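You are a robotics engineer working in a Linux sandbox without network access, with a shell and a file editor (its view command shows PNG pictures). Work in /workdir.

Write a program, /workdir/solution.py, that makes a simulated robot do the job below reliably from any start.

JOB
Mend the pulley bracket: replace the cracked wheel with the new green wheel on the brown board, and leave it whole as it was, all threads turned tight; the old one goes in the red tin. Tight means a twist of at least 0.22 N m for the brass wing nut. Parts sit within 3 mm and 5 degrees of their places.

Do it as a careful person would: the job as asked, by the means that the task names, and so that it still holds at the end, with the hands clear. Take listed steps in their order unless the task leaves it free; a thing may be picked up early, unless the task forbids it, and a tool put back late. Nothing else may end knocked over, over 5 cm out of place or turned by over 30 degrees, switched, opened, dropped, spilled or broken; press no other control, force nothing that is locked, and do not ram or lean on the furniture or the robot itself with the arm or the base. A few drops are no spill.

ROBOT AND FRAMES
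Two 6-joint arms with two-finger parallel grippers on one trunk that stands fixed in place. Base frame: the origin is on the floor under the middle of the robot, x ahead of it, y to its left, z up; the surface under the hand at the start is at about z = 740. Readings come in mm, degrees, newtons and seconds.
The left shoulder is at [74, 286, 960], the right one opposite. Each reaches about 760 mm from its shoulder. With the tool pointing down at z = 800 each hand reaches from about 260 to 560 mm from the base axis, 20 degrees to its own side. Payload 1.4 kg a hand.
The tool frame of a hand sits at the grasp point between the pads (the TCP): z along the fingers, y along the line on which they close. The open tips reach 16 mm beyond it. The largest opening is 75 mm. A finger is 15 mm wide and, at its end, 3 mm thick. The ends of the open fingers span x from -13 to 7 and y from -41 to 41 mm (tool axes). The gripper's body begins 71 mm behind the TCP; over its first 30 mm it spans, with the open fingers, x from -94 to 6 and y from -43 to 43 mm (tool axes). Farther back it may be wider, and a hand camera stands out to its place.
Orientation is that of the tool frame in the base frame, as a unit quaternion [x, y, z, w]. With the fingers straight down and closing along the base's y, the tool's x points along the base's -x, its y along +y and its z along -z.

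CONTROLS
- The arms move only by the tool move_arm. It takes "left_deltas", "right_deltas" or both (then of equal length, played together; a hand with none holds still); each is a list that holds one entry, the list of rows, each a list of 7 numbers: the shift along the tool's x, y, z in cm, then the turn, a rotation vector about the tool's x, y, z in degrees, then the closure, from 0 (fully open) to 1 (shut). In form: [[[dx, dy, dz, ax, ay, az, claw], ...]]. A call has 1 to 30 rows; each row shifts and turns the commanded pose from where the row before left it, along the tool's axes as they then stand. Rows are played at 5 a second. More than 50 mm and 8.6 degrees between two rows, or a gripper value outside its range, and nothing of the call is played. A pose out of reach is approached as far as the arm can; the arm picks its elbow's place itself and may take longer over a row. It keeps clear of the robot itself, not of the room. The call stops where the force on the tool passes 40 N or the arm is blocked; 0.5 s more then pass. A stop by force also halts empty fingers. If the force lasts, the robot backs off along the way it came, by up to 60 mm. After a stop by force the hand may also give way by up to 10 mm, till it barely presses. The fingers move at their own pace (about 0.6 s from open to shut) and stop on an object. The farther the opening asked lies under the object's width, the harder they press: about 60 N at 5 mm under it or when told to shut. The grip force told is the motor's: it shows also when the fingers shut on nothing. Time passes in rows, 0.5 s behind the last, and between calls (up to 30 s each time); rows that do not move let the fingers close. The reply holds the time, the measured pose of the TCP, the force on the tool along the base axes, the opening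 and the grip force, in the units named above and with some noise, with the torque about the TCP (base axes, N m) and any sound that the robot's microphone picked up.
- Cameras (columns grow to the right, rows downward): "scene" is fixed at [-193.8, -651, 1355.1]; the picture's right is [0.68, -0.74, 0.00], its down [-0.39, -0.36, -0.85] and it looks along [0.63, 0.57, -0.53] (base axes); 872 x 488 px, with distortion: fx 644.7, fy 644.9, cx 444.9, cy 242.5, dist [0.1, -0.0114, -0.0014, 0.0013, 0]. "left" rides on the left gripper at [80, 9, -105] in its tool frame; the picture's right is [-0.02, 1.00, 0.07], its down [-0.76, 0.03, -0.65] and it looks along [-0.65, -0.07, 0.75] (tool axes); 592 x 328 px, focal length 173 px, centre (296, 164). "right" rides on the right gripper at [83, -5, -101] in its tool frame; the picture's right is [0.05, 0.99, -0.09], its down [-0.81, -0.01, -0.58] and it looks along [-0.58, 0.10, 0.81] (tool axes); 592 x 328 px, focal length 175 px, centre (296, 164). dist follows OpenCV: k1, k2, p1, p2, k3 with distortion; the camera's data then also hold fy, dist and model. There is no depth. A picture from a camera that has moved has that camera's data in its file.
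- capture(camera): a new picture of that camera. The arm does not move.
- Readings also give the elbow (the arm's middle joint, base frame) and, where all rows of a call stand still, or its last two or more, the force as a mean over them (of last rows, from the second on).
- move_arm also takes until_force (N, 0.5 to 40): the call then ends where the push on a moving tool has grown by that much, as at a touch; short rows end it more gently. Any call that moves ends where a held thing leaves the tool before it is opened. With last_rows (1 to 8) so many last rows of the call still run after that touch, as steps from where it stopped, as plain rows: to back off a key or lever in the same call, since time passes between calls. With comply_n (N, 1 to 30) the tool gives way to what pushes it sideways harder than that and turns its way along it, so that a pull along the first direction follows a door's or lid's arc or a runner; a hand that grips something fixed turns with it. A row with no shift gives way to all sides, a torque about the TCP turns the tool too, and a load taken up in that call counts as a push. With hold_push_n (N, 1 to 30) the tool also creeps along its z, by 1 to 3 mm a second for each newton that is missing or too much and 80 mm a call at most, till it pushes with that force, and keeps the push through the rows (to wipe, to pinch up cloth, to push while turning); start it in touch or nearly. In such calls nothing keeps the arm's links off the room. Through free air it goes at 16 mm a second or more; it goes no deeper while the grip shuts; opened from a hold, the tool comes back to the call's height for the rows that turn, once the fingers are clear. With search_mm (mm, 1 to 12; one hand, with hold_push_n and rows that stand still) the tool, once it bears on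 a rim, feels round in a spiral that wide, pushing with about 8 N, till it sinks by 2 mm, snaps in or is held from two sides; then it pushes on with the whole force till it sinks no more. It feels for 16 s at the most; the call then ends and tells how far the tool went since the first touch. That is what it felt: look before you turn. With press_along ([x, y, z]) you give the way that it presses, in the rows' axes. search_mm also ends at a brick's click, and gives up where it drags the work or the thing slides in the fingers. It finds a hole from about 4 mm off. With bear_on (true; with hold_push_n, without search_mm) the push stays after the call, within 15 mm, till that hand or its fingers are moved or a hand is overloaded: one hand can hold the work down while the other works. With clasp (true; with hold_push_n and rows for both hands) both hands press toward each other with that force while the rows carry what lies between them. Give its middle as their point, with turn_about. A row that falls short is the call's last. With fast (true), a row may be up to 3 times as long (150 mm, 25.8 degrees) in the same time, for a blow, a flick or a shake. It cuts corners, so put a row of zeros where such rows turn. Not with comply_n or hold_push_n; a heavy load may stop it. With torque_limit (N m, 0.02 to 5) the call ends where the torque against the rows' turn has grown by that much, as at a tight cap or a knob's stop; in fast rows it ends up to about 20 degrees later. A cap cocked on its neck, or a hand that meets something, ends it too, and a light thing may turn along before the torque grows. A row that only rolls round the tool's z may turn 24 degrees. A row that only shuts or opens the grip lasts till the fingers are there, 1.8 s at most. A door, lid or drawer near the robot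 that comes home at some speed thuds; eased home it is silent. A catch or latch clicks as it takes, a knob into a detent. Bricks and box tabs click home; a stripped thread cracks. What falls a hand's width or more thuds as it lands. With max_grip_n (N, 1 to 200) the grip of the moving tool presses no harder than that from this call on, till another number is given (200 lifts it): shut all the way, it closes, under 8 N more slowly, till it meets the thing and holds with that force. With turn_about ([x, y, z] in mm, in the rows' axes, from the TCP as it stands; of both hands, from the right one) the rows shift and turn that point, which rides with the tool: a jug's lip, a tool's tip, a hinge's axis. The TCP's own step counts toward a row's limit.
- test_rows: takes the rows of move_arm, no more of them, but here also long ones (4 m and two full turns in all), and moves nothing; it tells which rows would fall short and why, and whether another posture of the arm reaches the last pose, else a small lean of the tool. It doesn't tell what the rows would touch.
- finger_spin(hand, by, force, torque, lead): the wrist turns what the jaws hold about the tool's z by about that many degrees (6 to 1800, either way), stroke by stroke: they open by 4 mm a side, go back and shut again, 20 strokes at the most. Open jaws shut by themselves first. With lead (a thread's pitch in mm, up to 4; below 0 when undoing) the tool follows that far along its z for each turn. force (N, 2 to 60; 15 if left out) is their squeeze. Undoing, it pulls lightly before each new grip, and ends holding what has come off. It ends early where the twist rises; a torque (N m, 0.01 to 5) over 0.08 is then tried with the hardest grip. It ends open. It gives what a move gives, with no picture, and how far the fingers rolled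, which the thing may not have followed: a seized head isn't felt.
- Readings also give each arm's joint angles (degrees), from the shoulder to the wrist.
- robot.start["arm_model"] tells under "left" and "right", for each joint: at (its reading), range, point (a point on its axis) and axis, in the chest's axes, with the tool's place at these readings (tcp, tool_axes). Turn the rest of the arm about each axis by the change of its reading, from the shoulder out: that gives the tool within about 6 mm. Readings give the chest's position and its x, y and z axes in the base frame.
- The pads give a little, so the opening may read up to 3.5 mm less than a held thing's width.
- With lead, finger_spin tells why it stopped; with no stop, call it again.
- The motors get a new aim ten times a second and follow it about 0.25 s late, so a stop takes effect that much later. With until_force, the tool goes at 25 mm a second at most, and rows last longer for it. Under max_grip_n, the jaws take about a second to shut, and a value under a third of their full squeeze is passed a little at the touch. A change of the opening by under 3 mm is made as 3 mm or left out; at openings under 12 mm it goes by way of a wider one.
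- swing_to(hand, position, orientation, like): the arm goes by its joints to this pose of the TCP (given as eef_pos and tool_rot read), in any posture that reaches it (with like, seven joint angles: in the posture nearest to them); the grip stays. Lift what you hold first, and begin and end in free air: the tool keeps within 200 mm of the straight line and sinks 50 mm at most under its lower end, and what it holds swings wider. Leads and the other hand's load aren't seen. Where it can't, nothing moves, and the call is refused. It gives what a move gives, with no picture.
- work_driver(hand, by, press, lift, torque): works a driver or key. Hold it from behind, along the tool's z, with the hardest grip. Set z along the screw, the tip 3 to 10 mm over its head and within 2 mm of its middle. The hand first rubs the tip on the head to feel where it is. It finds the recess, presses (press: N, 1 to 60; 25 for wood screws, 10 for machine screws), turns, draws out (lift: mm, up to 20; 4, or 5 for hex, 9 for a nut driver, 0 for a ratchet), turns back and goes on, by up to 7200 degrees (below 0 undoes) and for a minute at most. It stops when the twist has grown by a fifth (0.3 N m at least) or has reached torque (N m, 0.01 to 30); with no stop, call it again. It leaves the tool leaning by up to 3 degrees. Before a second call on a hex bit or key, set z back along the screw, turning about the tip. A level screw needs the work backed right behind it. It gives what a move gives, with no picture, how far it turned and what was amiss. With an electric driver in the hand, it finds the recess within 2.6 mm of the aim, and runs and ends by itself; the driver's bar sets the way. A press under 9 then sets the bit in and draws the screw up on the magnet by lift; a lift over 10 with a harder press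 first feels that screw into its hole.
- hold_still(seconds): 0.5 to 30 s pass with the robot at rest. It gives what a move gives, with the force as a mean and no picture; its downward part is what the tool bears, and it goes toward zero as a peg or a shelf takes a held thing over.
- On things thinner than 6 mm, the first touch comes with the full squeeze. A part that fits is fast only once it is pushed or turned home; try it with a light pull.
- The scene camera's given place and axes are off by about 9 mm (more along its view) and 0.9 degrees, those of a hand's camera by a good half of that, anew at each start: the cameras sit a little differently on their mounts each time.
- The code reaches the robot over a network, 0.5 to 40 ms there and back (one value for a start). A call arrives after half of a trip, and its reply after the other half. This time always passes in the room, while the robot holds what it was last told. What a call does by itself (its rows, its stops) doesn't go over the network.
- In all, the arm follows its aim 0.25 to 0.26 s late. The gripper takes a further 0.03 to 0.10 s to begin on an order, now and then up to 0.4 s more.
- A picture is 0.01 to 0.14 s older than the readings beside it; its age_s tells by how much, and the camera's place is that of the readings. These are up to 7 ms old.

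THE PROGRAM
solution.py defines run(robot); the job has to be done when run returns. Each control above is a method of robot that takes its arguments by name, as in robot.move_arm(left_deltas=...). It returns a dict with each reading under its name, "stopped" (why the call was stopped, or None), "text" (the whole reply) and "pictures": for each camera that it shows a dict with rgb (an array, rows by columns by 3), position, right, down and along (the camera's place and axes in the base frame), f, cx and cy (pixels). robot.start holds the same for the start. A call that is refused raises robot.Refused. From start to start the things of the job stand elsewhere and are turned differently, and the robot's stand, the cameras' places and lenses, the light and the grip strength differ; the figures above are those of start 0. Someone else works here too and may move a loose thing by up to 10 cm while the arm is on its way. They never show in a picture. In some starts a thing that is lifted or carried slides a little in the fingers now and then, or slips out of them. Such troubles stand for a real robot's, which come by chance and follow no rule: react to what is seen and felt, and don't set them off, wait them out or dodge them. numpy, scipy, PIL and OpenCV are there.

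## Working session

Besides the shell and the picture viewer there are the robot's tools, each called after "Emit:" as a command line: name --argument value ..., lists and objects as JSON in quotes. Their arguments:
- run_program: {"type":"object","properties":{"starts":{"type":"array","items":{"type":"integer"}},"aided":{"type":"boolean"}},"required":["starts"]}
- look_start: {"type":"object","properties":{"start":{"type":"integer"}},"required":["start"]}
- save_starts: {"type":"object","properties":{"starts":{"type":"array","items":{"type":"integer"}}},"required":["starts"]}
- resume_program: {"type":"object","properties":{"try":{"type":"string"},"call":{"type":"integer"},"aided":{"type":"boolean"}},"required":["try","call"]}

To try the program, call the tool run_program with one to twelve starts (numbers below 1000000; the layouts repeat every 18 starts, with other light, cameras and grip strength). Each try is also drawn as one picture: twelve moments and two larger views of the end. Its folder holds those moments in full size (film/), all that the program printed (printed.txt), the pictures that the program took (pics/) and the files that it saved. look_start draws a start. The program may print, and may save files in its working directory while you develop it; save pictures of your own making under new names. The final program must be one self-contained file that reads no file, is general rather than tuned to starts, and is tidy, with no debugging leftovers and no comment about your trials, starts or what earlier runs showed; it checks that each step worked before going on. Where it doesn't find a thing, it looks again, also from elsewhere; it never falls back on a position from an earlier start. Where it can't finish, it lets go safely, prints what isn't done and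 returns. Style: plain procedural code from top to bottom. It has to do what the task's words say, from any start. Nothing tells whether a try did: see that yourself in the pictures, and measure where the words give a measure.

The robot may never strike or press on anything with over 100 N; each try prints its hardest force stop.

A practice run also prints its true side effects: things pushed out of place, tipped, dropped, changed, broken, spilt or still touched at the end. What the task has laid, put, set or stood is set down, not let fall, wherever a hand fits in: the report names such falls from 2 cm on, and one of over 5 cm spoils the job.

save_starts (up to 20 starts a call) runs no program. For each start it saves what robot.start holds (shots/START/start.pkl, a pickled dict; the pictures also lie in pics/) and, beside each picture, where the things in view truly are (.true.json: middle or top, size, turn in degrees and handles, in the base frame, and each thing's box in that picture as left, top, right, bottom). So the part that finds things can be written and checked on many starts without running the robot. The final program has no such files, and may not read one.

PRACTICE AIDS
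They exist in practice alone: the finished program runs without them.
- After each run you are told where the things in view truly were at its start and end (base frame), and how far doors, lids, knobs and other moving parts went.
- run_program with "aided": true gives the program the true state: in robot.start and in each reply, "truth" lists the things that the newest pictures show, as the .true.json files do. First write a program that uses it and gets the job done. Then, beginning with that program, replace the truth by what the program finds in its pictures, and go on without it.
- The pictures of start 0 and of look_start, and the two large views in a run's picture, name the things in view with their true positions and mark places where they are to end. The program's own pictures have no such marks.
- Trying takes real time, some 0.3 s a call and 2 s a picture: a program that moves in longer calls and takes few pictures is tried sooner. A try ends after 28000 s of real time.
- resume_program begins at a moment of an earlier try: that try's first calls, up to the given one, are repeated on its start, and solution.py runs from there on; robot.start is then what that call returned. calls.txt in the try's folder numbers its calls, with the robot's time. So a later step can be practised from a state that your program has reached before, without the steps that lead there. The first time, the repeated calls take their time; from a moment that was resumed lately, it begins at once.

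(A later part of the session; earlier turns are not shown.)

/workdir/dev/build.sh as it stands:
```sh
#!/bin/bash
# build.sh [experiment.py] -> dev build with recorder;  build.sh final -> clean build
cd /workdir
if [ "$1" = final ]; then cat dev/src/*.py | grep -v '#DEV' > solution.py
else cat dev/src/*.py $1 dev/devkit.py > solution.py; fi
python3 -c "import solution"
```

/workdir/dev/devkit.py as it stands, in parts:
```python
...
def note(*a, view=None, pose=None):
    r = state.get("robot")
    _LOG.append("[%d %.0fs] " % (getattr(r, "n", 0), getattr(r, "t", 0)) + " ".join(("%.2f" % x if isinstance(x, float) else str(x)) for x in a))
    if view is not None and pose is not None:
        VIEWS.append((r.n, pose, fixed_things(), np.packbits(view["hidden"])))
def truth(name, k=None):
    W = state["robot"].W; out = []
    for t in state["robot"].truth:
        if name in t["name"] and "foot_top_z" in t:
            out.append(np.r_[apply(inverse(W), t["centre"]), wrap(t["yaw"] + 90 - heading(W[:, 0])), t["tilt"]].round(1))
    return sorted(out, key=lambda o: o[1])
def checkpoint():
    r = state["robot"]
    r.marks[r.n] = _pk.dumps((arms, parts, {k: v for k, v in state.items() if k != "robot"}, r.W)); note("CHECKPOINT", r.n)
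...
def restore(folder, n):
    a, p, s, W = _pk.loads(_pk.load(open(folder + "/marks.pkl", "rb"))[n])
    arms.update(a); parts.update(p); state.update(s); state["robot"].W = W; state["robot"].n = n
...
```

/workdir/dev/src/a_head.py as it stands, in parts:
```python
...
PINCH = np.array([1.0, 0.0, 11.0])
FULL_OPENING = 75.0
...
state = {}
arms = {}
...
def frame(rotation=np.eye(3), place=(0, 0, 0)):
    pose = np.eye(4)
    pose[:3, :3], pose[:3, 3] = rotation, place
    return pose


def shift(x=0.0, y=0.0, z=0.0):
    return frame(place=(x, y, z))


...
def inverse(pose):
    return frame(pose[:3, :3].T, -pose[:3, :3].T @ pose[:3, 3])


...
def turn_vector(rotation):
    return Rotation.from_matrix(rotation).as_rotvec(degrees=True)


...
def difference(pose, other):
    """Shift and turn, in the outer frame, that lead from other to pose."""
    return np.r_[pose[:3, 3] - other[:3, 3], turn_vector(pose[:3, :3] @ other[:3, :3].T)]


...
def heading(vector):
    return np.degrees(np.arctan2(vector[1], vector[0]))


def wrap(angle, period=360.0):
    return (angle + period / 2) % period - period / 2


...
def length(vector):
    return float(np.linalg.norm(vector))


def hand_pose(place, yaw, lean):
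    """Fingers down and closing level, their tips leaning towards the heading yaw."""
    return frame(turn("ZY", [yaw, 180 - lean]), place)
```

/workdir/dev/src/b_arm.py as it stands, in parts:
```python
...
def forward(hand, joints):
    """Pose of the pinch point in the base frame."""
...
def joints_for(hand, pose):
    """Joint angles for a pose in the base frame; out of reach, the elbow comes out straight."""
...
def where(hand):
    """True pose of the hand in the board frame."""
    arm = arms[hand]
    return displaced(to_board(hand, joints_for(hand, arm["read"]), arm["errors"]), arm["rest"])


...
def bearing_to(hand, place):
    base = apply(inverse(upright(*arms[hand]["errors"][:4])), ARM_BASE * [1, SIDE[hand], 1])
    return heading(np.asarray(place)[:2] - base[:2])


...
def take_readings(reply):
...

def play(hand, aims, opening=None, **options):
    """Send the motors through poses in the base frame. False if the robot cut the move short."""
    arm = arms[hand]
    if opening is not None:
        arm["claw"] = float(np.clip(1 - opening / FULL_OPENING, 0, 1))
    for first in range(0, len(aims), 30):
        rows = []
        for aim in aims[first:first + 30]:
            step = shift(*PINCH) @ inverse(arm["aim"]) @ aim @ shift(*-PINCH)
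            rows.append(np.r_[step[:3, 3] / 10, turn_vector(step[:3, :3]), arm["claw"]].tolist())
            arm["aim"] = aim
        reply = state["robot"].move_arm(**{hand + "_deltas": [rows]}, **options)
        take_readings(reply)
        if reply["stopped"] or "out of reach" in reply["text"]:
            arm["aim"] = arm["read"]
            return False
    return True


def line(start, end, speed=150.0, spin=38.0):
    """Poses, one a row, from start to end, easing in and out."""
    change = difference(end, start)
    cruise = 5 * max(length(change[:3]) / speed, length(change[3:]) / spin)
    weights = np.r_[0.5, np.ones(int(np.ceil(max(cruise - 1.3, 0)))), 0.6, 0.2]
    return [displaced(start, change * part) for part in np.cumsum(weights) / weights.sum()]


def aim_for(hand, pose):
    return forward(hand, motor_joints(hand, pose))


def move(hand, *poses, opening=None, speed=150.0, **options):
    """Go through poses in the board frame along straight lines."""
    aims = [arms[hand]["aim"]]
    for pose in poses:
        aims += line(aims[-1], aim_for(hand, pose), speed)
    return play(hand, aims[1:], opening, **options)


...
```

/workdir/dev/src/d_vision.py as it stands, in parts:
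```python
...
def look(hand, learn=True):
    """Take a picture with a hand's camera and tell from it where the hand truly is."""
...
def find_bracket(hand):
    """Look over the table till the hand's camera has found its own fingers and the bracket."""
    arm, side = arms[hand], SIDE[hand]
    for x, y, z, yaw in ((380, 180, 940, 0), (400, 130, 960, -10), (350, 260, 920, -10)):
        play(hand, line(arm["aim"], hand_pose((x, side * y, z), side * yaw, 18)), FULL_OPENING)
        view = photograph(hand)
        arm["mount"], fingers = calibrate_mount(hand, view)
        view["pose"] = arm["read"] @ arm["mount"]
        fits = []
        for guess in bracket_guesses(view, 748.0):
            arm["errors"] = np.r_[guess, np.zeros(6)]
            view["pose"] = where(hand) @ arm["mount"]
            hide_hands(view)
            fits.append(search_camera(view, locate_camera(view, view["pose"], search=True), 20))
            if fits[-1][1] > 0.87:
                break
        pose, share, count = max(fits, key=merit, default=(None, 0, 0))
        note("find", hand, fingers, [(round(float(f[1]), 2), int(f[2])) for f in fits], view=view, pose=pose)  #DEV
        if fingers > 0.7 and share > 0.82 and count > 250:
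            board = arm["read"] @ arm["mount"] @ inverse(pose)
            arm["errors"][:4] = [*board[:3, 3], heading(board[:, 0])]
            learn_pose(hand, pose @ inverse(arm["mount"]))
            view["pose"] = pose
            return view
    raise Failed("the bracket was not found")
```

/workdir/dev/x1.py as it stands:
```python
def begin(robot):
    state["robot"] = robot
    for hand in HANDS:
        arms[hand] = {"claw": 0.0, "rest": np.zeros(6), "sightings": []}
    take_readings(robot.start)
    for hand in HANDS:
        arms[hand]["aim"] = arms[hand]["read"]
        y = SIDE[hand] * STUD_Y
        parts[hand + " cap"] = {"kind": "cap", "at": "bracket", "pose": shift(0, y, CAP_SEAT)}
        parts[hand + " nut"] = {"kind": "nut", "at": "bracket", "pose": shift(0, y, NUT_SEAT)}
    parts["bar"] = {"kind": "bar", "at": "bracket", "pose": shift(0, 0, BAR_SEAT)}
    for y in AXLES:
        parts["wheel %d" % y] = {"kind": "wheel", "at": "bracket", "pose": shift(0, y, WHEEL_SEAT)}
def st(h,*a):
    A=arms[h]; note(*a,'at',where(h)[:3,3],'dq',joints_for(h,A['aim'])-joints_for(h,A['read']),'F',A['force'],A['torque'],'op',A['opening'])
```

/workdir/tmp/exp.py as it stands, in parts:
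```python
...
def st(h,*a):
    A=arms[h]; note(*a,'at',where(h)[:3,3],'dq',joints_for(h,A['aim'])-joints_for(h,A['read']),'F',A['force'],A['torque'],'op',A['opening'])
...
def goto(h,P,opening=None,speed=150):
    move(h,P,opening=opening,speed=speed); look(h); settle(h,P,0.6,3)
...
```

Emit:
run_program --starts '[8]' --aided true

```text
start 8: the program ran to its end; ended at 91 s after 83 calls; force stops 0; side effects: none; picture: runs/007_start8/film.png
truly, at the start (base frame, mm): green wheel middle [455.0, 168.0, 768.0], turned -87.0 degrees; green wheel middle [458.0, 102.0, 768.0], turned -87.0 degrees; green wheel middle [479.0, -275.0, 762.0], turned 173.0 degrees; green wheel middle [464.0, -30.0, 768.0], turned -87.0 degrees; keeper bar middle [460.0, 69.0, 781.0], turned -87.0 degrees; brass wing nut middle [453.0, 224.0, 795.0], turned -87.0 degrees; thread cap middle [453.0, 224.0, 818.0], turned -87.0 degrees; brass wing nut middle [467.0, -86.0, 795.0], turned -87.0 degrees; thread cap middle [467.0, -86.0, 818.0], turned -87.0 degrees; cracked wheel middle [461.0, 36.0, 768.0], turned -87.0 degrees; red tin top [398.0, 396.0, 758.0], turned 101.0 degrees; washing line bracket middle [460.0, 69.0, 789.0], turned -87.0 degrees; red tin middle [398.0, 396.0, 769.0], turned 101.0 degrees; brown board middle [420.0, 67.0, 753.0], turned -87.0 degrees; pulley bracket leaflet middle [665.0, 93.0, 878.0], turned -93.0 degrees; hall door middle [-14.0, -712.0, 1005.0], turned to 0.0 degrees (shut 0.0, open 100.0)
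truly, at the end (base frame, mm): green wheel middle [455.0, 168.0, 768.0], turned -87.0 degrees; green wheel middle [458.0, 102.0, 768.0], turned -87.0 degrees; green wheel middle [479.0, -275.0, 762.0], turned 173.0 degrees; green wheel middle [464.0, -30.0, 768.0], turned -87.0 degrees; keeper bar middle [460.0, 69.0, 781.0], turned -87.0 degrees; brass wing nut middle [467.0, -86.0, 796.0], turned 76.0 degrees; thread cap middle [398.0, -145.0, 762.0], turned -87.0 degrees; cracked wheel middle [461.0, 36.0, 768.0], turned -87.0 degrees; red tin top [398.0, 396.0, 758.0], turned 101.0 degrees; washing line bracket middle [460.0, 69.0, 789.0], turned -87.0 degrees; brown board middle [420.0, 67.0, 753.0], turned -87.0 degrees; red tin middle [398.0, 396.0, 769.0], turned 101.0 degrees; pulley bracket leaflet middle [665.0, 93.0, 878.0], turned -93.0 degrees
truly, parts that move: hall door turns from 0 (shut) to 100 (open) degrees: 0 at the start, 0 to 0 on the way, 0 at the end
```

```bash
cd /workdir && dev/lg 007 220
```

```text
[2 2s] find left 0.84 [(0.93, 819)]
[4 5s] find right 0.98 [(0.91, 713)]
[6 7s] look left 0.91 994 [-0.21 -1.32 0.48 0.03 -0.14 -0.14]
[8 9s] look left 0.94 745 [1.27 0.8 0.24 -0.31 -0.29 0.29]
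[10 11s] look right 0.89 1072 [4.54 -3.4 0.41 -0.47 -0.06 -0.11]
[12 14s] look right 0.92 588 [1.01 0.18 0.11 0.07 -0.33 0.03]
[14 16s] look right 0.93 1210 [-1.4 2.39 0.44 0.13 0.13 0.31]
[17 19s] -31.85
[19 21s] look left 0.95 1152 [-2.5 0.03 -0.46 0.16 0.11 -0.13]
[22 24s] look left 0.94 1378 [-0.78 -1.05 0.51 0.02 0.02 -0.2]
[27 29s] look right 0.94 1140 [1.17 -1.68 0.47 0.04 -0.09 -0.22]
[31 34s] -2 at [0.24 -0.38 39.58] dq [0.03 0.23 -0.04 -0.01 0.1 0.28] F [0.3 -0.7 3] [0.01 0.05 -0.01] op 0.00
[32 35s] -5 at [0.47 0.24 38.68] dq [-0 0.45 0.11 -0.41 0.19 0.23] F [0.5 1 9.4] [0 0.03 0.02] op 0.00
[33 36s] -8 at [0.17 0.25 38.08] dq [0.01 0.75 0.19 -0.79 0.2 0.24] F [-0.6 -0.7 13] [0.1 0.08 -0.01] op 0.00
[34 38s] grip at [0.02 -155.01 64.82] dq [0.02 0.3 -0.35 0.31 0.01 -0.11] F [1.5 -0.5 3.8] [-0.07 0.02 -0.04] op 14.00
[34 38s] at [0.26 0.15 37.98] dq [0.02 0.72 0.23 -0.8 0.2 0.25] F [-0.2 0.1 12.4] [0.08 0.11 0.03] op 0.00
[35 39s] 2 [0 -155.2 64 0.4 1] [0 0 35 0.4 0] [-0.2 0.3 13.5] at [0.42 -155.48 65.78] dq [0.12 0.32 -0.66 0.77 0.09 -0.01] F [4.2 1.9 -1.5] [-0.11 0 0] op 14.00
[36 40s] 4 [0 -155.2 64 0.4 1] [0 0 35 0.4 0] [-0.5 0.3 13.1] at [0.35 -155.02 66] dq [0.01 0.1 -0.7 0.97 -0.04 -0.1] F [2.3 0.7 -3.1] [-0.09 -0.06 -0.05] op 14.00
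[37 42s] 6 [0 -155.2 64 0.4 1] [0 0 35 0.4 0] [-1.5 0.4 13.9] at [0.27 -154.72 66.61] dq [-0.03 -0.03 -0.83 1.22 -0.05 -0.13] F [0.4 0.9 -7.4] [-0.09 -0.08 0] op 14.00
[38 43s] 8 [0 -155.2 64 0.4 1] [0 0 35 0.4 0] [-1.4 -0.2 13.3] at [0.5 -154.92 66.83] dq [0.06 -0.37 -0.66 1.2 0.08 -0.09] F [-1.1 0.2 -9.9] [-0.01 -0.12 0.03] op 14.00
[39 44s] 10 [0 -155.2 64 0.4 0] [0 0 35 0.4 0] [-1.6 0.2 12.9] at [0.78 -155.22 67.33] dq [0.11 -0.51 -0.78 1.47 0.1 -0.04] F [0.1 0.4 -10.9] [0 -0.07 0] op 14.00
[40 45s] 13 [-1 -155.1 64 0.4 0] [0 0 35 0.4 0] [-1.7 0.1 13.7] at [0.69 -155.12 68.03] dq [0.09 -0.68 -1.06 1.91 0.09 -0.05] F [2.3 1.1 -16.3] [0.03 -0.18 0] op 14.00
[41 46s] >> heard: pop
[41 46s] 16 [0 -155.2 77 0.4 0] [-1 0 35 -0.6 0] [-1.2 1.2 11.8] at [0.65 -155.28 79.22] dq [0.11 0.24 -0.64 0.84 0.09 -0.02] F [1.1 0.9 -0.7] [0.04 -0.02 -0.01] op 14.00
[42 47s] 20 [-1 -155.1 81 0.4 0] [-1 0 35 -0.6 0] [-0.9 0.8 11.6] at [-0.31 -155.53 83.36] dq [0.13 0.28 -0.65 0.61 0.2 -0.03] F [0.3 -0.5 -1.5] [0 -0.03 0.01] op 14.00
[43 48s] 25 [-1 -155.1 86 0.4 0] [-1 0 35 -0.6 0] [-0.1 0 11.8] at [-0.16 -154.85 88.47] dq [0.05 0.2 -0.49 0.52 0.18 -0.1] F [-0.5 0.2 -1] [0.01 -0.03 0.01] op 14.00
[44 50s] 30 [-1 -155.1 90 0.4 0] [-1 0 35 -0.6 0] [-0.5 1 11.3] at [0.03 -155.17 92.4] dq [0.06 0.08 -0.53 0.63 0.08 -0.08] F [0.3 -0.1 -1.3] [0.04 0.01 0.01] op 14.00
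[45 50s] look right 0.90 1023 [-0.1 0.44 -0.96 -0.14 0.42 0.05]
[49 55s] look right 0.94 883 [-0.11 -0.44 1.31 0.04 -0.36 -0.07]
[50 57s] [([-69.5, -210.1, 16, 0.4, 0]), ([0, 155.2, 64, -0.6, 0])]
[51 58s] [([-71.5, -210, 8, 0.4, 0]), ([0, 155.2, 64, -0.6, 0])] at [-71.34 -211.32 9.59] dq [0.07 0.25 -0.38 0.04 -0.13 -0.21] F [-0.1 -0.2 0.4] [-0.05 0.04 0.02] op 14.00
[54 60s] look right 0.95 970 [-0.69 1.49 -1.28 -0.01 0.18 0.28]
[54 60s] [([-71.6, -211, 8, 0.4, 0]), ([0, 155.2, 64, -0.6, 0])]
[56 64s] look right 0.90 449 [1.32 -0.13 0.68 0.06 0.23 -0.26]
[58 66s] >> right hand out of reach, approached as far as the arm can: row 2 (row 2: joint 6 at its end (1 is at the shoulder); short by 3.0 mm and 1.0 degrees)
[59 67s] >> right hand out of reach, approached as far as the arm can: row 2 (row 2: joint 6 at its end (1 is at the shoulder); short by 4.0 mm and 1.0 degrees)
[59 67s] CHECKPOINT 59
[60 68s] >> right hand out of reach, approached as far as the arm can: row 2 (row 2: joint 6 at its end (1 is at the shoulder); short by 8.0 mm and 1.0 degrees)
[61 68s] look right 0.92 492 [-0.72 0.25 0.05 0.1 -0 0.13]
[62 69s] >> right hand out of reach, approached as far as the arm can: row 2 (row 2: joint 6 at its end (1 is at the shoulder); short by 7.0 mm and 1.0 degrees)
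[63 70s] >> right hand out of reach, approached as far as the arm can: row 2 (row 2: joint 6 at its end (1 is at the shoulder); short by 4.0 mm and 1.0 degrees)
[64 71s] >> right hand out of reach, approached as far as the arm can: row 2 (row 2: joint 6 at its end (1 is at the shoulder); short by 5.0 mm and 1.0 degrees)
[65 72s] >> right hand out of reach, approached as far as the arm can: row 2 (row 2: joint 6 at its end (1 is at the shoulder); short by 9.0 mm and 1.0 degrees)
[66 72s] look right 0.92 529 [0.18 -0.12 0.11 -0 -0.01 -0.11]
[67 73s] >> right hand out of reach, approached as far as the arm can: row 2 (row 2: joint 6 at its end (1 is at the shoulder); short by 5.0 mm and 1.0 degrees)
[68 74s] >> right hand out of reach, approached as far as the arm can: row 2 (row 2: joint 6 at its end (1 is at the shoulder); short by 5.0 mm and 1.0 degrees)
[69 75s] >> right hand out of reach, approached as far as the arm can: row 2 (row 2: joint 6 at its end (1 is at the shoulder); short by 5.0 mm and 1.0 degrees)
[69 75s] at [2.02 -158.84 46.31] dq [0 0 0 0 0 0] F [-0.9 -0.8 -0.3] [0 -0.02 -0.01] op 30.10
[69 75s] CHECKPOINT 69
[70 76s] grip at [1.08 -159.1 46.26] dq [0.02 0.06 -0.13 -0.06 0.07 0.17] F [-2.9 -0.8 0.5] [0.08 -0.03 0.06] op 14.70
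[71 76s] look right 0.95 528 [-0.84 -0.7 0.45 0.02 -0.28 -0.15]
[72 78s] -87 [0 -155.2 41 0.4 0] at [0.28 -157.16 45.4] dq [0.14 0.49 -0.19 -0.2 -0.32 0.04] F [2.5 -0.6 7.4] [-0.02 0.07 0.02] op 14.70
[73 79s] -84 [0 -155.2 41 0.4 0] at [0.63 -157.46 45.61] dq [-0.03 0.36 0.09 -0.47 -0.84 -0.12] F [1 -1.4 6.3] [-0.01 0.03 -0.01] op 14.30
[74 80s] -80 [0 -155.2 41 0.4 0] at [1.34 -158.06 45.84] dq [0.06 0.33 0.2 -0.51 -0.89 -0.09] F [3.1 0.1 7.7] [-0.05 0.09 -0.03] op 14.00
[75 81s] -70 [0 -155.2 41 3.4 0] at [2.27 -158.26 45.62] dq [-0.01 0.15 0.47 -0.69 -1.24 -0.61] F [-2.4 -3.2 4.3] [0.06 -0.1 -0.03] op 14.00
[76 83s] -50 [0 -155.2 41 23.4 0] at [4 -157.15 45.54] dq [-0.01 0.06 0.62 -0.35 -1.2 -0.43] F [-2.5 -2.5 4.4] [0.01 -0.09 -0.06] op 14.00
[77 84s] -20 [0 -155.2 41 53.4 0] at [5.7 -154.73 45.98] dq [-0.14 0.17 0.48 0.36 -1.11 -0.32] F [3.7 1.7 6.9] [-0.06 0.1 -0.04] op 14.00
[78 86s] 10 [0 -155.2 41 83.4 0] at [6.05 -152.21 45.84] dq [-0.01 0.13 0.47 0.73 -0.14 -0.38] F [-2.4 -1.9 3.1] [0.14 -0.08 -0.03] op 14.00
[79 88s] 50 [0 -155.2 42 123.4 0] at [4.47 -149.19 46.24] dq [-0.11 -0.02 0.86 0.33 0.6 -0.77] F [-2.2 -2 4.9] [0.03 0.1 -0.06] op 13.60
[80 90s] 90 [0 -155.2 42 163.4 0] at [1.28 -149.32 45.83] dq [-0.18 0.28 0.28 0.33 0.95 -0.57] F [-2.4 -0.4 5.9] [0.08 0.08 -0.06] op 13.60
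[81 90s] look right 0.90 457 [-1.24 0.85 0.92 0.12 -0.24 -0.05]
[82 91s] [0 -155.2 42 163.4 0] at [-1.43 -153.08 42.22] dq [-0.14 -0.02 -0.03 -0.01 0.36 -0.29] F [0.9 0.9 0.3] [0.04 0 0.03] op 27.60
[83 91s] look right 0.86 477 [-1.46 0.32 -0.07 -0.07 -0.24 0.07]
[83 91s] CHECKPOINT 83
[83 91s] real 206.61 cpu 3.75
```

```bash
cd /workdir && sed -n '1,7p' dev/e5.py >> dev/x1.py && cat > dev/e6.py <<'E'
def run(robot):
    restore('/workdir/runs/007_start8',83); take_readings(robot.start)
    h='right'
    move(h,hand_pose((0,-155,90),90,14))
    def C(a,z): return hand_pose((23*np.cos(np.radians(a)),-155+16*np.sin(np.radians(a)),z),0,16)
    a=0; z=45
    goto(h,C(a,90),0); goto(h,C(a,z)); note(truth('nut')[0])
    for k in range(8):
        step=22.5 if k<3 else 36
        aims=[aim_for(h,C(a+step*(i+1),z)) for i in range(30)]; a+=30*step
        ok=play(h,aims); t=truth('nut')[0]; st(h,a,a%180,t)
        z=45+t[2]-41.5
        if not ok or t[2]>72: break
    look(h); checkpoint()
E
cat dev/x1.py dev/e6.py > tmp/exp.py; dev/build.sh tmp/exp.py
```

```text
(no output)
```

Emit:
resume_program --try "007_start8" --call 83 --aided true

```text
start 8: the program ran to its end; ended at 155 s after 19 calls; force stops 0; side effects: pulley arm is still touched; picture: runs/008_start8/film.png
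truly, at the start (base frame, mm): green wheel middle [455.0, 168.0, 768.0], turned -87.0 degrees; green wheel middle [458.0, 102.0, 768.0], turned -87.0 degrees; green wheel middle [479.0, -275.0, 762.0], turned 173.0 degrees; green wheel middle [464.0, -30.0, 768.0], turned -87.0 degrees; keeper bar middle [460.0, 69.0, 781.0], turned -87.0 degrees; brass wing nut middle [453.0, 224.0, 795.0], turned -87.0 degrees; thread cap middle [453.0, 224.0, 818.0], turned -87.0 degrees; brass wing nut middle [467.0, -86.0, 795.0], turned -87.0 degrees; thread cap middle [467.0, -86.0, 818.0], turned -87.0 degrees; cracked wheel middle [461.0, 36.0, 768.0], turned -87.0 degrees; red tin top [398.0, 396.0, 758.0], turned 101.0 degrees; washing line bracket middle [460.0, 69.0, 789.0], turned -87.0 degrees; red tin middle [398.0, 396.0, 769.0], turned 101.0 degrees; brown board middle [420.0, 67.0, 753.0], turned -87.0 degrees; pulley bracket leaflet middle [665.0, 93.0, 878.0], turned -93.0 degrees; hall door middle [-14.0, -712.0, 1005.0], turned to 0.0 degrees (shut 0.0, open 100.0)
truly, at the end (base frame, mm): green wheel middle [456.0, 167.0, 768.0], turned -87.0 degrees; green wheel middle [459.0, 101.0, 768.0], turned -87.0 degrees; green wheel middle [480.0, -275.0, 762.0], turned 173.0 degrees; green wheel middle [466.0, -31.0, 768.0], turned -87.0 degrees; keeper bar middle [461.0, 68.0, 781.0], turned -87.0 degrees; brass wing nut middle [453.0, 223.0, 795.0], turned -87.0 degrees; thread cap middle [453.0, 223.0, 818.0], turned -87.0 degrees; brass wing nut middle [468.0, -87.0, 798.0], turned -129.0 degrees; thread cap middle [399.0, -145.0, 762.0], turned -87.0 degrees; cracked wheel middle [462.0, 35.0, 768.0], turned -87.0 degrees; red tin top [398.0, 395.0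, 758.0], turned 101.0 degrees; washing line bracket middle [461.0, 68.0, 789.0], turned -87.0 degrees; brown board middle [420.0, 67.0, 753.0], turned -87.0 degrees; red tin middle [398.0, 395.0, 769.0], turned 101.0 degrees; pulley bracket leaflet middle [665.0, 93.0, 878.0], turned -93.0 degrees
truly, parts that move: hall door turns from 0 (shut) to 100 (open) degrees: 0 at the start, 0 to 0 on the way, 0 at the end
```

```bash
cd /workdir && dev/lg 008 220
```

```text
[86 96s] look right 0.89 1193 [-0.35 0.02 -0.17 0.03 -0.2 0.05]
[91 101s] look right 0.90 1202 [0.45 -0.45 0.48 -0.05 0.01 -0.04]
[93 103s] [0 -155.2 42 163.4 0]
[94 110s] 675.00 135.00 [-0 -156.2 42 -98.6 0] at [-9.15 -148.89 47] dq [-0.63 0.48 -0.38 -3.42 6.56 -1.21] F [-9.8 4.4 2.6] [-0.04 -0.03 0.03] op 0.00
[95 116s] 1350.00 90.00 [-0 -156.2 42 -44.6 0] at [-20.02 -162.58 47.38] dq [-0.46 0.41 -0.08 -3.47 3.91 -0.34] F [-9.7 1.6 3] [-0.03 -0.15 0.13] op 0.00
[96 123s] 2025.00 45.00 [-0 -156.2 42 -39.6 0] at [-20.1 -162.47 46.33] dq [-0.12 0.05 0.17 -0.71 1.27 -0.36] F [-6.1 0 -0.8] [-0.01 -0.03 -0.04] op 0.00
[97 129s] 3105.00 45.00 [-1 -154.1 43 145.4 0] at [12.4 -150.76 52.56] dq [0.09 0.08 0.41 6.68 0.63 -0.75] F [2.5 2.5 -2.7] [0.06 -0.06 -0.05] op 0.00
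[98 136s] 4185.00 45.00 [-0 -156.2 43 -96.6 0] at [-17.7 -149.47 47.1] dq [-0.49 -0.06 0.03 1.3 3.72 -0.83] F [0.9 7.2 0] [-0.13 -0.07 0.06] op 0.00
[99 142s] 5265.00 45.00 [1 -156.2 43 -72.6 0] at [-20.71 -155.74 45.73] dq [-0.18 -0.08 -0.11 0.31 3.14 -0.46] F [-5 2.7 0.7] [-0.01 -0.06 0.03] op 0.00
[100 149s] 6345.00 45.00 [1 -156.2 43 -43.6 0] at [-20.26 -160.77 46.18] dq [-0.12 -0.17 0.25 -0.56 1.79 -0.32] F [-1.5 2.8 0.2] [-0.04 -0.05 0.04] op 0.00
[101 155s] 7425.00 45.00 [1 -156.2 44 -41.6 0] at [-20.44 -159.35 46.03] dq [-0.08 -0.26 0.36 -0.56 2.31 -0.36] F [-2.6 3.3 -0.9] [-0.04 -0.09 0.02] op 0.00
[102 155s] look right 0.88 984 [-2.02 2.7 -0.69 0.17 0.13 0.09]
[102 155s] CHECKPOINT 102
[102 155s] real 221.24 cpu 1.25
```

```bash
cd /workdir && cat > dev/e6.py <<'E'
def run(robot):
    restore('/workdir/runs/007_start8',83); take_readings(robot.start)
    h='right'
    goto(h,hand_pose((0,-155,41),73.4,0)); note(truth('nut')[0])
    for k in range(3):
        r=robot.finger_spin(hand=h,by=-1080,force=15,lead=-1.25); take_readings(r); arms[h]['aim']=arms[h]['read']
        st(h,truth('nut')[0]); look(h,False)
        if arms[h]['opening']<18: break
    checkpoint()
E
cat dev/x1.py dev/e6.py > tmp/exp.py; dev/build.sh tmp/exp.py
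```

```text
(no output)
```

Emit:
resume_program --try "007_start8" --call 83 --aided true

```text
start 8: the program ran to its end; ended at 124 s after 7 calls; force stops 0; side effects: pulley nut2 is still touched; picture: runs/009_start8/film.png
truly, at the start (base frame, mm): green wheel middle [455.0, 168.0, 768.0], turned -87.0 degrees; green wheel middle [458.0, 102.0, 768.0], turned -87.0 degrees; green wheel middle [479.0, -275.0, 762.0], turned 173.0 degrees; green wheel middle [464.0, -30.0, 768.0], turned -87.0 degrees; keeper bar middle [460.0, 69.0, 781.0], turned -87.0 degrees; brass wing nut middle [453.0, 224.0, 795.0], turned -87.0 degrees; thread cap middle [453.0, 224.0, 818.0], turned -87.0 degrees; brass wing nut middle [467.0, -86.0, 795.0], turned -87.0 degrees; thread cap middle [467.0, -86.0, 818.0], turned -87.0 degrees; cracked wheel middle [461.0, 36.0, 768.0], turned -87.0 degrees; red tin top [398.0, 396.0, 758.0], turned 101.0 degrees; washing line bracket middle [460.0, 69.0, 789.0], turned -87.0 degrees; red tin middle [398.0, 396.0, 769.0], turned 101.0 degrees; brown board middle [420.0, 67.0, 753.0], turned -87.0 degrees; pulley bracket leaflet middle [665.0, 93.0, 878.0], turned -93.0 degrees; hall door middle [-14.0, -712.0, 1005.0], turned to 0.0 degrees (shut 0.0, open 100.0)
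truly, at the end (base frame, mm): green wheel middle [455.0, 168.0, 768.0], turned -87.0 degrees; green wheel middle [458.0, 102.0, 768.0], turned -87.0 degrees; green wheel middle [479.0, -275.0, 762.0], turned 173.0 degrees; green wheel middle [464.0, -30.0, 768.0], turned -87.0 degrees; keeper bar middle [460.0, 69.0, 781.0], turned -87.0 degrees; brass wing nut middle [453.0, 224.0, 795.0], turned -87.0 degrees; thread cap middle [453.0, 224.0, 818.0], turned -87.0 degrees; brass wing nut middle [467.0, -86.0, 796.0], turned 131.0 degrees; thread cap middle [398.0, -145.0, 762.0], turned -87.0 degrees; cracked wheel middle [461.0, 36.0, 768.0], turned -87.0 degrees; red tin top [398.0, 396.0, 758.0], turned 101.0 degrees; washing line bracket middle [460.0, 69.0, 789.0], turned -87.0 degrees; brown board middle [420.0, 67.0, 753.0], turned -87.0 degrees; red tin middle [398.0, 396.0, 769.0], turned 101.0 degrees; pulley bracket leaflet middle [665.0, 93.0, 878.0], turned -93.0 degrees
truly, parts that move: hall door turns from 0 (shut) to 100 (open) degrees: 0 at the start, 0 to 0 on the way, 0 at the end
```

```bash
cd /workdir && dev/lg 009 320
```

```text
[85 93s] look right 0.81 387 [1.46 -1.07 0.36 0.21 -0.34 -0.24]
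[88 96s] [0 -155.2 42 163.4 0]
[89 124s] >> fingers rolled: -75.0 | strokes: 4 | stopped: the arm has no room for the strokes
[89 124s] [0 -155.2 42 -141.6 0] at [1.08 -155.08 41.48] dq [0 0 0 0 0 0] F [1.9 0.9 0.5] [0.07 -0.02 -0.05] op 15.40
[90 124s] look right 0.88 639 [-1.41 0.43 -1.64 0.13 0.67 0.11]
[90 124s] CHECKPOINT 90
[90 124s] real 63.59 cpu 0.70
```

```bash
cd /workdir && cat > dev/e6.py <<'E'
def run(robot):
    restore('/workdir/runs/007_start8',83); take_readings(robot.start)
    h='right'; b=bearing_to(h,(0,-155))+arms[h]['errors'][8]*-1; note(b)
    def F(a,z): return hand_pose((0,-155,z),b+a,15)
    z=43
    goto(h,F(73-b,z),25); note(truth('nut')[0])
    move(h,F(100,z)); look(h)
    for k in range(16):
        up=z+18
        seq=[(95,z+9),(95,up)]+[(a,up) for a in np.linspace(95,-100,9)[1:]]+[(-100,up),(-100,z+6),(-100,z)]+[(a,z) for a in np.linspace(-100,100,9)[1:]]
        ok=play(h,[aim_for(h,F(*s)) for s in seq],fast=True); t=truth('nut')[0]; st(h,k,t,wrap(heading(-where(h)[:,0])-t[3]-90,180))
        z+=0.625
        if not ok: break
        if k%4==3: look(h)
    checkpoint()
E
cat dev/x1.py dev/e6.py > tmp/exp.py; dev/build.sh tmp/exp.py
```

```text
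(no output)
```

Emit:
resume_program --try "007_start8" --call 83 --aided true

```text
start 8: the program ran to its end; ended at 143 s after 19 calls; force stops 0; side effects: none; picture: runs/010_start8/film.png
truly, at the start (base frame, mm): green wheel middle [455.0, 168.0, 768.0], turned -87.0 degrees; green wheel middle [458.0, 102.0, 768.0], turned -87.0 degrees; green wheel middle [479.0, -275.0, 762.0], turned 173.0 degrees; green wheel middle [464.0, -30.0, 768.0], turned -87.0 degrees; keeper bar middle [460.0, 69.0, 781.0], turned -87.0 degrees; brass wing nut middle [453.0, 224.0, 795.0], turned -87.0 degrees; thread cap middle [453.0, 224.0, 818.0], turned -87.0 degrees; brass wing nut middle [467.0, -86.0, 795.0], turned -87.0 degrees; thread cap middle [467.0, -86.0, 818.0], turned -87.0 degrees; cracked wheel middle [461.0, 36.0, 768.0], turned -87.0 degrees; red tin top [398.0, 396.0, 758.0], turned 101.0 degrees; washing line bracket middle [460.0, 69.0, 789.0], turned -87.0 degrees; red tin middle [398.0, 396.0, 769.0], turned 101.0 degrees; brown board middle [420.0, 67.0, 753.0], turned -87.0 degrees; pulley bracket leaflet middle [665.0, 93.0, 878.0], turned -93.0 degrees; hall door middle [-14.0, -712.0, 1005.0], turned to 0.0 degrees (shut 0.0, open 100.0)
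truly, at the end (base frame, mm): green wheel middle [455.0, 167.0, 768.0], turned -88.0 degrees; green wheel middle [458.0, 101.0, 768.0], turned -88.0 degrees; green wheel middle [479.0, -275.0, 762.0], turned 173.0 degrees; green wheel middle [463.0, -30.0, 768.0], turned -88.0 degrees; keeper bar middle [459.0, 68.0, 781.0], turned -88.0 degrees; brass wing nut middle [453.0, 223.0, 795.0], turned -88.0 degrees; thread cap middle [453.0, 223.0, 818.0], turned -88.0 degrees; brass wing nut middle [466.0, -86.0, 801.0], turned -103.0 degrees; thread cap middle [398.0, -145.0, 762.0], turned -87.0 degrees; cracked wheel middle [461.0, 35.0, 768.0], turned -88.0 degrees; red tin top [398.0, 396.0, 758.0], turned 101.0 degrees; washing line bracket middle [459.0, 68.0, 789.0], turned -88.0 degrees; brown board middle [420.0, 67.0, 753.0], turned -87.0 degrees; red tin middle [398.0, 396.0, 769.0], turned 101.0 degrees; pulley bracket leaflet middle [665.0, 93.0, 878.0], turned -93.0 degrees
truly, parts that move: hall door turns from 0 (shut) to 100 (open) degrees: 0 at the start, 0 to 0 on the way, 0 at the end
```

```bash
cd /workdir && dev/lg 010 250
```

```text
[83 0s] 29.15
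[85 92s] look right 0.87 460 [-0.47 -0.01 0.38 -0.08 -0.24 0.05]
[88 96s] [0 -155.2 42 163.4 0]
[90 98s] look right 0.85 714 [0.98 -0.56 -0.43 0.36 0.3 -0.37]
[91 104s] 0 [0 -155.2 42 -5.6 0] 44.14 at [1.32 -153.39 45.06] dq [-0.03 0.19 0.16 0.21 0.24 -0.76] F [3.7 2.3 0.6] [0.03 0 -0.08] op 24.80
[92 108s] 1 [0 -155.2 43 175.4 0] 43.25 at [1.06 -154.54 45.34] dq [0.15 -0.09 0.58 -0.39 0.37 -0.36] F [-4.4 -1.5 0.4] [0.02 -0.02 -0.06] op 24.80
[93 113s] 2 [0 -155.2 44 -5.6 0] 44.32 at [0.88 -153.97 46.22] dq [0.17 0.03 0.42 -0.25 0.62 -0.29] F [-4.1 -1.7 -0.3] [0.05 -0.03 -0.09] op 24.80
[94 118s] 3 [0 -155.2 44 174.4 0] 44.11 at [1.27 -154.19 46.62] dq [0.21 -0.06 0.53 -0.25 0.61 -0.47] F [-4.7 -1.4 0] [0.02 -0.05 -0.06] op 24.80
[95 118s] look right 0.88 739 [-0.46 2.39 -0.33 0.1 -0.12 0.17]
[96 122s] 4 [0 -155.2 45 -13.6 0] 52.56 at [0.96 -149.74 47.56] dq [-0.01 -0.05 0.58 0.02 1.37 -0.33] F [-4.4 0.3 0.5] [0.09 -0.01 -0.07] op 25.20
[97 127s] 5 [0 -155.2 45 165.4 0] 53.33 at [0.73 -149.75 48.32] dq [-0.07 0.25 0.07 0.52 1.26 -0.7] F [-4.5 0.7 0.1] [0.01 0.02 -0.09] op 25.20
[98 132s] 6 [0 -155.2 46 -14.6 0] 53.43 at [0.75 -149.36 48.21] dq [-0.11 0.16 0.06 0.61 1.26 -0.63] F [1.8 1.5 0.2] [0.06 0 -0.1] op 25.20
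[99 137s] 7 [-1 -155.1 47 168.4 0] 50.56 at [0.63 -150.31 49.06] dq [0.04 0.04 0.32 0.17 1.37 -0.28] F [-2.8 1.3 0.5] [0.03 0.01 -0.05] op 24.80
[100 137s] look right 0.86 725 [0.19 1.03 -0.26 0.23 0.28 0.12]
[101 142s] 8 [-1 -155.1 47 -15.6 0] 54.61 at [0.4 -148.51 50.12] dq [-0.15 0.27 0.02 0.59 1.45 -0.51] F [-2.8 0.6 0.2] [0.06 0.04 -0.07] op 25.50
[102 143s] >> stopped in row 3 (right hand): the held thing left the tool; the commanded pose is now the measured one
[102 143s] 9 [-1 -155.1 47 -15.6 0] 30.31 at [-0.57 -155.47 67.04] dq [0 0 0 0 0 0] F [0.5 -0.6 -0.9] [0.03 0 0] op 24.80
[102 143s] CHECKPOINT 102
[102 143s] real 111.31 cpu 1.10
```

```bash
cd /workdir && cat > dev/e6.py <<'E'
def run(robot):
    restore('/workdir/runs/010_start8',102); take_readings(robot.start)
    h='right'; b=bearing_to(h,(0,-155))+arms[h]['errors'][8]*-1; note(b, arms[h]['rest'])
    def F(a,z): return hand_pose((0,-155,z),b+a,15)
    z=48.5; R=[]
    for a in (0,-90,90):
        move(h,F(a,z+18)); look(h); R.append(arms[h]['rest']); note(R[-1])
    arms[h]['rest']=np.mean(R,0)
    for k in range(56):
        up=z+18
        seq=[(a,up) for a in np.linspace(85,-100,9)[1:]]+[(-100,z+9),(-100,z)]+[(a,z) for a in np.linspace(-100,102,9)[1:]]+[(102,z),(85,z+6),(85,up)]
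        ok=play(h,[aim_for(h,F(*s)) for s in seq],fast=True); t=truth('nut')[0]; A=arms[h]; note(k,t,where(h)[:3,3],A['force'])
        z=t[2]+1
        if t[2]>70 or k%10==9: look(h,False); checkpoint()
        if not ok or t[4]>8 or t[2]<40: break
    checkpoint()
E
cat dev/x1.py dev/e6.py > tmp/exp.py; dev/build.sh tmp/exp.py
```

```text
(no output)
```

Emit:
resume_program --try "010_start8" --call 102 --aided true

```text
start 8: the program ran to its end; ended at 151 s after 7 calls; force stops 0; side effects: none; picture: runs/011_start8/film.png
truly, at the start (base frame, mm): green wheel middle [455.0, 168.0, 768.0], turned -87.0 degrees; green wheel middle [458.0, 102.0, 768.0], turned -87.0 degrees; green wheel middle [479.0, -275.0, 762.0], turned 173.0 degrees; green wheel middle [464.0, -30.0, 768.0], turned -87.0 degrees; keeper bar middle [460.0, 69.0, 781.0], turned -87.0 degrees; brass wing nut middle [453.0, 224.0, 795.0], turned -87.0 degrees; thread cap middle [453.0, 224.0, 818.0], turned -87.0 degrees; brass wing nut middle [467.0, -86.0, 795.0], turned -87.0 degrees; thread cap middle [467.0, -86.0, 818.0], turned -87.0 degrees; cracked wheel middle [461.0, 36.0, 768.0], turned -87.0 degrees; red tin top [398.0, 396.0, 758.0], turned 101.0 degrees; washing line bracket middle [460.0, 69.0, 789.0], turned -87.0 degrees; red tin middle [398.0, 396.0, 769.0], turned 101.0 degrees; brown board middle [420.0, 67.0, 753.0], turned -87.0 degrees; pulley bracket leaflet middle [665.0, 93.0, 878.0], turned -93.0 degrees; hall door middle [-14.0, -712.0, 1005.0], turned to 0.0 degrees (shut 0.0, open 100.0)
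truly, at the end (base frame, mm): green wheel middle [455.0, 167.0, 768.0], turned -88.0 degrees; green wheel middle [458.0, 101.0, 768.0], turned -88.0 degrees; green wheel middle [479.0, -275.0, 762.0], turned 173.0 degrees; green wheel middle [463.0, -30.0, 768.0], turned -88.0 degrees; keeper bar middle [459.0, 68.0, 781.0], turned -88.0 degrees; brass wing nut middle [453.0, 223.0, 795.0], turned -88.0 degrees; thread cap middle [453.0, 223.0, 818.0], turned -88.0 degrees; brass wing nut middle [466.0, -86.0, 801.0], turned -103.0 degrees; thread cap middle [398.0, -145.0, 762.0], turned -87.0 degrees; cracked wheel middle [461.0, 35.0, 768.0], turned -88.0 degrees; red tin top [398.0, 396.0, 758.0], turned 101.0 degrees; washing line bracket middle [459.0, 68.0, 789.0], turned -88.0 degrees; brown board middle [420.0, 67.0, 753.0], turned -87.0 degrees; red tin middle [398.0, 396.0, 769.0], turned 101.0 degrees; pulley bracket leaflet middle [665.0, 93.0, 878.0], turned -93.0 degrees
truly, parts that move: hall door turns from 0 (shut) to 100 (open) degrees: 0 at the start, 0 to 0 on the way, 0 at the end
True); t=truth('nut')[0]; A=arms[h]; note(k,t,where(h)[:3,3],A['force'])
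  File "solution.py", line 216, in play
    reply = state["robot"].move_arm(**{hand + "_deltas": [rows]}, **options)
  File "solution.py", line 761, in call
    r = getattr(s.r, name)(**kw); s.n += 1; s.t = r.get("time_s", s.t); s.truth = r.get("truth", s.truth); s.last = r
           ~~~~~~~~~~~~^^
Refused: row 1 steps farther than a row can; nothing moved
```

```bash
cd /workdir && dev/lg 011 250 | grep -v CHECKP
```

```text
[102 0s] 29.12 [-0.61 3.6 -0.55 0.6 0.22 0.04]
[104 146s] look right 0.84 816 [1.58 -4.49 0.54 -0.6 0.03 -0.04]
[104 146s] [0.85 -0.75 -0.01 0 0.23 -0]
[106 150s] look right 0.87 561 [0.18 -0.15 0.28 -0.03 0.1 -0.14]
[106 150s] [0.96 -0.77 0.25 -0.02 0.28 -0.13]
[107 151s] >> right hand out of reach, approached as far as the arm can: row 5 (row 5: joint 6 at its end (1 is at the shoulder); short by 2.0 mm and 7.0 degrees)
[108 151s] look right 0.90 535 [-0.34 0.78 -0.41 0.05 -0.24 0]
[108 151s] [0.62 0.01 -0.16 0.02 0.04 -0.12]
[108 151s] Traceback (most recent call last):
 File "solution.py", line 774, in run
 _run(r)
 ~~~~^^^
 File "solution.py", line 726, in run
 ok=play(h,[aim_for(h,F(*s)) for s in seq],fast=True); t=truth('nut')[0]; A=arms[h]; note(k,t,where(h)[:3,3],A['force'])
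 File "solution.py", line 216, in play
 reply = state["robot"].move_arm(**{hand + "_deltas": [rows]}, **options)
 File "solution.py", line 761, in call
 r = getattr(s.r, name)(**kw); s.n += 1; s.t = r.get("time_s", s.t); s.truth = r.get("truth", s.truth); s.last = r
 ~~~~~~~~~~~~^^
Refused: row 1 steps farther than a row can; nothing moved

[108 151s] real 8.36 cpu 0.89
```

```bash
cd /workdir && python3 - <<'E'
import re
p='dev/src/b_arm.py'; s=open(p).read()
a=s.index('def play('); b=s.index('def aim_for')
s=s[:a]+'''def play(hand, aims, opening=None, **options):
    """Send the motors through poses in the base frame. False if the robot cut the move short."""
    arm = arms[hand]
    if opening is not None:
        arm["claw"] = float(np.clip(1 - opening / FULL_OPENING, 0, 1))
    for first in range(0, len(aims), 30):
        rows = []
        for aim in aims[first:first + 30]:
            step = shift(*PINCH) @ inverse(arm["aim"]) @ aim @ shift(*-PINCH)
            rows.append(np.r_[step[:3, 3] / 10, turn_vector(step[:3, :3]), arm["claw"]].tolist())
            arm["aim"] = aim
        fast = any(length(row[:3]) > 4.9 or length(row[3:6]) > 8.5 for row in rows)
        reply = state["robot"].move_arm(**{hand + "_deltas": [rows]}, fast=fast, **options)
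        take_readings(reply)
        if reply["stopped"] or "out of reach" in reply["text"]:
            arm["aim"] = arm["read"]
            return False
    return True


def line(hand, start, end, speed=150.0):
    """Poses, one a row, on a straight line that eases in and out. The wrist turns evenly."""
    first, last = joints_for(hand, start), joints_for(hand, end)
    turns = [forward(hand, joints) for joints in np.linspace(first, last, 9)]
    swing = 8 * max(length(difference(a, b)[3:]) for a, b in zip(turns, turns[1:]))
    way = end[:3, 3] - start[:3, 3]
    cruise = 5 * max(length(way) / speed, swing / np.clip(0.7 * speed, 35, 110))
    weights = np.r_[0.5, np.ones(int(np.ceil(max(cruise - 1.3, 0)))), 0.6, 0.2]
    return [frame(forward(hand, first + part * (last - first))[:3, :3], start[:3, 3] + part * way)
            for part in np.cumsum(weights) / weights.sum()]


'''+s[b:]
s=s.replace("line(aims[-1], aim_for","line(hand, aims[-1], aim_for")
open(p,'w').write(s)
p='dev/src/d_vision.py'; s=open(p).read()
s=s.replace('play(hand, line(arm["aim"], hand_pose','play(hand, line(hand, arm["aim"], hand_pose'); open(p,'w').write(s)
E
sed -i 's/for a in (0,-90,90):/for a in (0,-90,85):/' dev/e6.py; cat dev/x1.py dev/e6.py > tmp/exp.py; dev/build.sh tmp/exp.py
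```

```text
(no output)
```

Emit:
resume_program --try "010_start8" --call 102 --aided true

```text
start 8: the program ran to its end; ended at 150 s after 6 calls; force stops 0; side effects: none; picture: runs/012_start8/film.png
truly, at the start (base frame, mm): green wheel middle [455.0, 168.0, 768.0], turned -87.0 degrees; green wheel middle [458.0, 102.0, 768.0], turned -87.0 degrees; green wheel middle [479.0, -275.0, 762.0], turned 173.0 degrees; green wheel middle [464.0, -30.0, 768.0], turned -87.0 degrees; keeper bar middle [460.0, 69.0, 781.0], turned -87.0 degrees; brass wing nut middle [453.0, 224.0, 795.0], turned -87.0 degrees; thread cap middle [453.0, 224.0, 818.0], turned -87.0 degrees; brass wing nut middle [467.0, -86.0, 795.0], turned -87.0 degrees; thread cap middle [467.0, -86.0, 818.0], turned -87.0 degrees; cracked wheel middle [461.0, 36.0, 768.0], turned -87.0 degrees; red tin top [398.0, 396.0, 758.0], turned 101.0 degrees; washing line bracket middle [460.0, 69.0, 789.0], turned -87.0 degrees; red tin middle [398.0, 396.0, 769.0], turned 101.0 degrees; brown board middle [420.0, 67.0, 753.0], turned -87.0 degrees; pulley bracket leaflet middle [665.0, 93.0, 878.0], turned -93.0 degrees; hall door middle [-14.0, -712.0, 1005.0], turned to 0.0 degrees (shut 0.0, open 100.0)
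truly, at the end (base frame, mm): green wheel middle [455.0, 167.0, 768.0], turned -88.0 degrees; green wheel middle [458.0, 101.0, 768.0], turned -88.0 degrees; green wheel middle [479.0, -275.0, 762.0], turned 173.0 degrees; green wheel middle [463.0, -30.0, 768.0], turned -88.0 degrees; keeper bar middle [459.0, 68.0, 781.0], turned -88.0 degrees; brass wing nut middle [453.0, 223.0, 795.0], turned -88.0 degrees; thread cap middle [453.0, 223.0, 818.0], turned -88.0 degrees; brass wing nut middle [466.0, -86.0, 801.0], turned -103.0 degrees; thread cap middle [398.0, -145.0, 762.0], turned -87.0 degrees; cracked wheel middle [461.0, 35.0, 768.0], turned -88.0 degrees; red tin top [398.0, 396.0, 758.0], turned 101.0 degrees; washing line bracket middle [459.0, 68.0, 789.0], turned -88.0 degrees; brown board middle [420.0, 67.0, 753.0], turned -87.0 degrees; red tin middle [398.0, 396.0, 769.0], turned 101.0 degrees; pulley bracket leaflet middle [665.0, 93.0, 878.0], turned -93.0 degrees
truly, parts that move: hall door turns from 0 (shut) to 100 (open) degrees: 0 at the start, 0 to 0 on the way, 0 at the end
Traceback (most recent call last):
  File "solution.py", line 779, in run
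    _run(r)
    ~~~~^^^
  File "solution.py", line 731, in run
    ok=play(h,[aim_for(h,F(*s)) for s in seq],fast=True); t=truth('nut')[0]; A=arms[h]; note(k,t,where(h)[:3,3],A['force'])
  File "solution.py", line 217, in play
    reply = state["robot"].move_arm(**{hand + "_deltas": [rows]}, fast=fast, **options)
TypeError: <run_path>.Recorder.__getattr__.<locals>.call() got multiple values for keyword argument 'fast'
```

```bash
cd /workdir && dev/lg 012 200 | grep -v CHECKP
```

```text
[102 0s] 29.12 [-0.61 3.6 -0.55 0.6 0.22 0.04]
[104 145s] look right 0.85 844 [0.4 -2.42 -0.22 -0.61 0.15 0.25]
[104 145s] [-0.15 1.02 -0.7 -0.01 0.34 0.27]
[106 147s] look right 0.86 555 [0.89 -1.55 0.43 0.02 0.08 -0.42]
[106 147s] [0.71 -0.44 -0.23 0.01 0.37 -0.14]
[108 150s] look right 0.84 440 [-1.54 2.07 -1.53 0.03 0.22 0.2]
[108 150s] [-0.71 1.55 -1.66 0.05 0.55 0.06]
[108 150s] Traceback (most recent call last):
 File "solution.py", line 779, in run
 _run(r)
 ~~~~^^^
 File "solution.py", line 731, in run
 ok=play(h,[aim_for(h,F(*s)) for s in seq],fast=True); t=truth('nut')[0]; A=arms[h]; note(k,t,where(h)[:3,3],A['force'])
 File "solution.py", line 217, in play
 reply = state["robot"].move_arm(**{hand + "_deltas": [rows]}, fast=fast, **options)
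TypeError: <run_path>.Recorder.__getattr__.<locals>.call() got multiple values for keyword argument 'fast'

[108 150s] real 7.75 cpu 1.19
```

```bash
cd /workdir && sed -i 's/,fast=True//' dev/e6.py; cat dev/x1.py dev/e6.py > tmp/exp.py; dev/build.sh tmp/exp.py
```

```text
(no output)
```

Emit:
resume_program --try "010_start8" --call 102 --aided true

```text
start 8: the program ran to its end; ended at 416 s after 67 calls; force stops 0; side effects: none; picture: runs/013_start8/film.png
truly, at the start (base frame, mm): green wheel middle [455.0, 168.0, 768.0], turned -87.0 degrees; green wheel middle [458.0, 102.0, 768.0], turned -87.0 degrees; green wheel middle [479.0, -275.0, 762.0], turned 173.0 degrees; green wheel middle [464.0, -30.0, 768.0], turned -87.0 degrees; keeper bar middle [460.0, 69.0, 781.0], turned -87.0 degrees; brass wing nut middle [453.0, 224.0, 795.0], turned -87.0 degrees; thread cap middle [453.0, 224.0, 818.0], turned -87.0 degrees; brass wing nut middle [467.0, -86.0, 795.0], turned -87.0 degrees; thread cap middle [467.0, -86.0, 818.0], turned -87.0 degrees; cracked wheel middle [461.0, 36.0, 768.0], turned -87.0 degrees; red tin top [398.0, 396.0, 758.0], turned 101.0 degrees; washing line bracket middle [460.0, 69.0, 789.0], turned -87.0 degrees; red tin middle [398.0, 396.0, 769.0], turned 101.0 degrees; brown board middle [420.0, 67.0, 753.0], turned -87.0 degrees; pulley bracket leaflet middle [665.0, 93.0, 878.0], turned -93.0 degrees; hall door middle [-14.0, -712.0, 1005.0], turned to 0.0 degrees (shut 0.0, open 100.0)
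truly, at the end (base frame, mm): green wheel middle [448.0, 164.0, 768.0], turned -88.0 degrees; green wheel middle [450.0, 98.0, 768.0], turned -88.0 degrees; green wheel middle [465.0, -278.0, 762.0], turned 172.0 degrees; green wheel middle [454.0, -34.0, 768.0], turned -88.0 degrees; keeper bar middle [451.0, 65.0, 781.0], turned -88.0 degrees; brass wing nut middle [446.0, 220.0, 795.0], turned -88.0 degrees; thread cap middle [446.0, 220.0, 818.0], turned -88.0 degrees; brass wing nut middle [455.0, -90.0, 803.0], turned 98.0 degrees; thread cap middle [386.0, -146.0, 762.0], turned -88.0 degrees; cracked wheel middle [452.0, 32.0, 768.0], turned -88.0 degrees; red tin top [394.0, 394.0, 758.0], turned 100.0 degrees; washing line bracket middle [451.0, 65.0, 789.0], turned -88.0 degrees; brown board middle [411.0, 65.0, 753.0], turned -88.0 degrees; red tin middle [394.0, 394.0, 769.0], turned 100.0 degrees; pulley bracket leaflet middle [665.0, 93.0, 878.0], turned -93.0 degrees
truly, parts that move: hall door turns from 0 (shut) to 100 (open) degrees: 0 at the start, 0 to 0 on the way, 0 at the end
```

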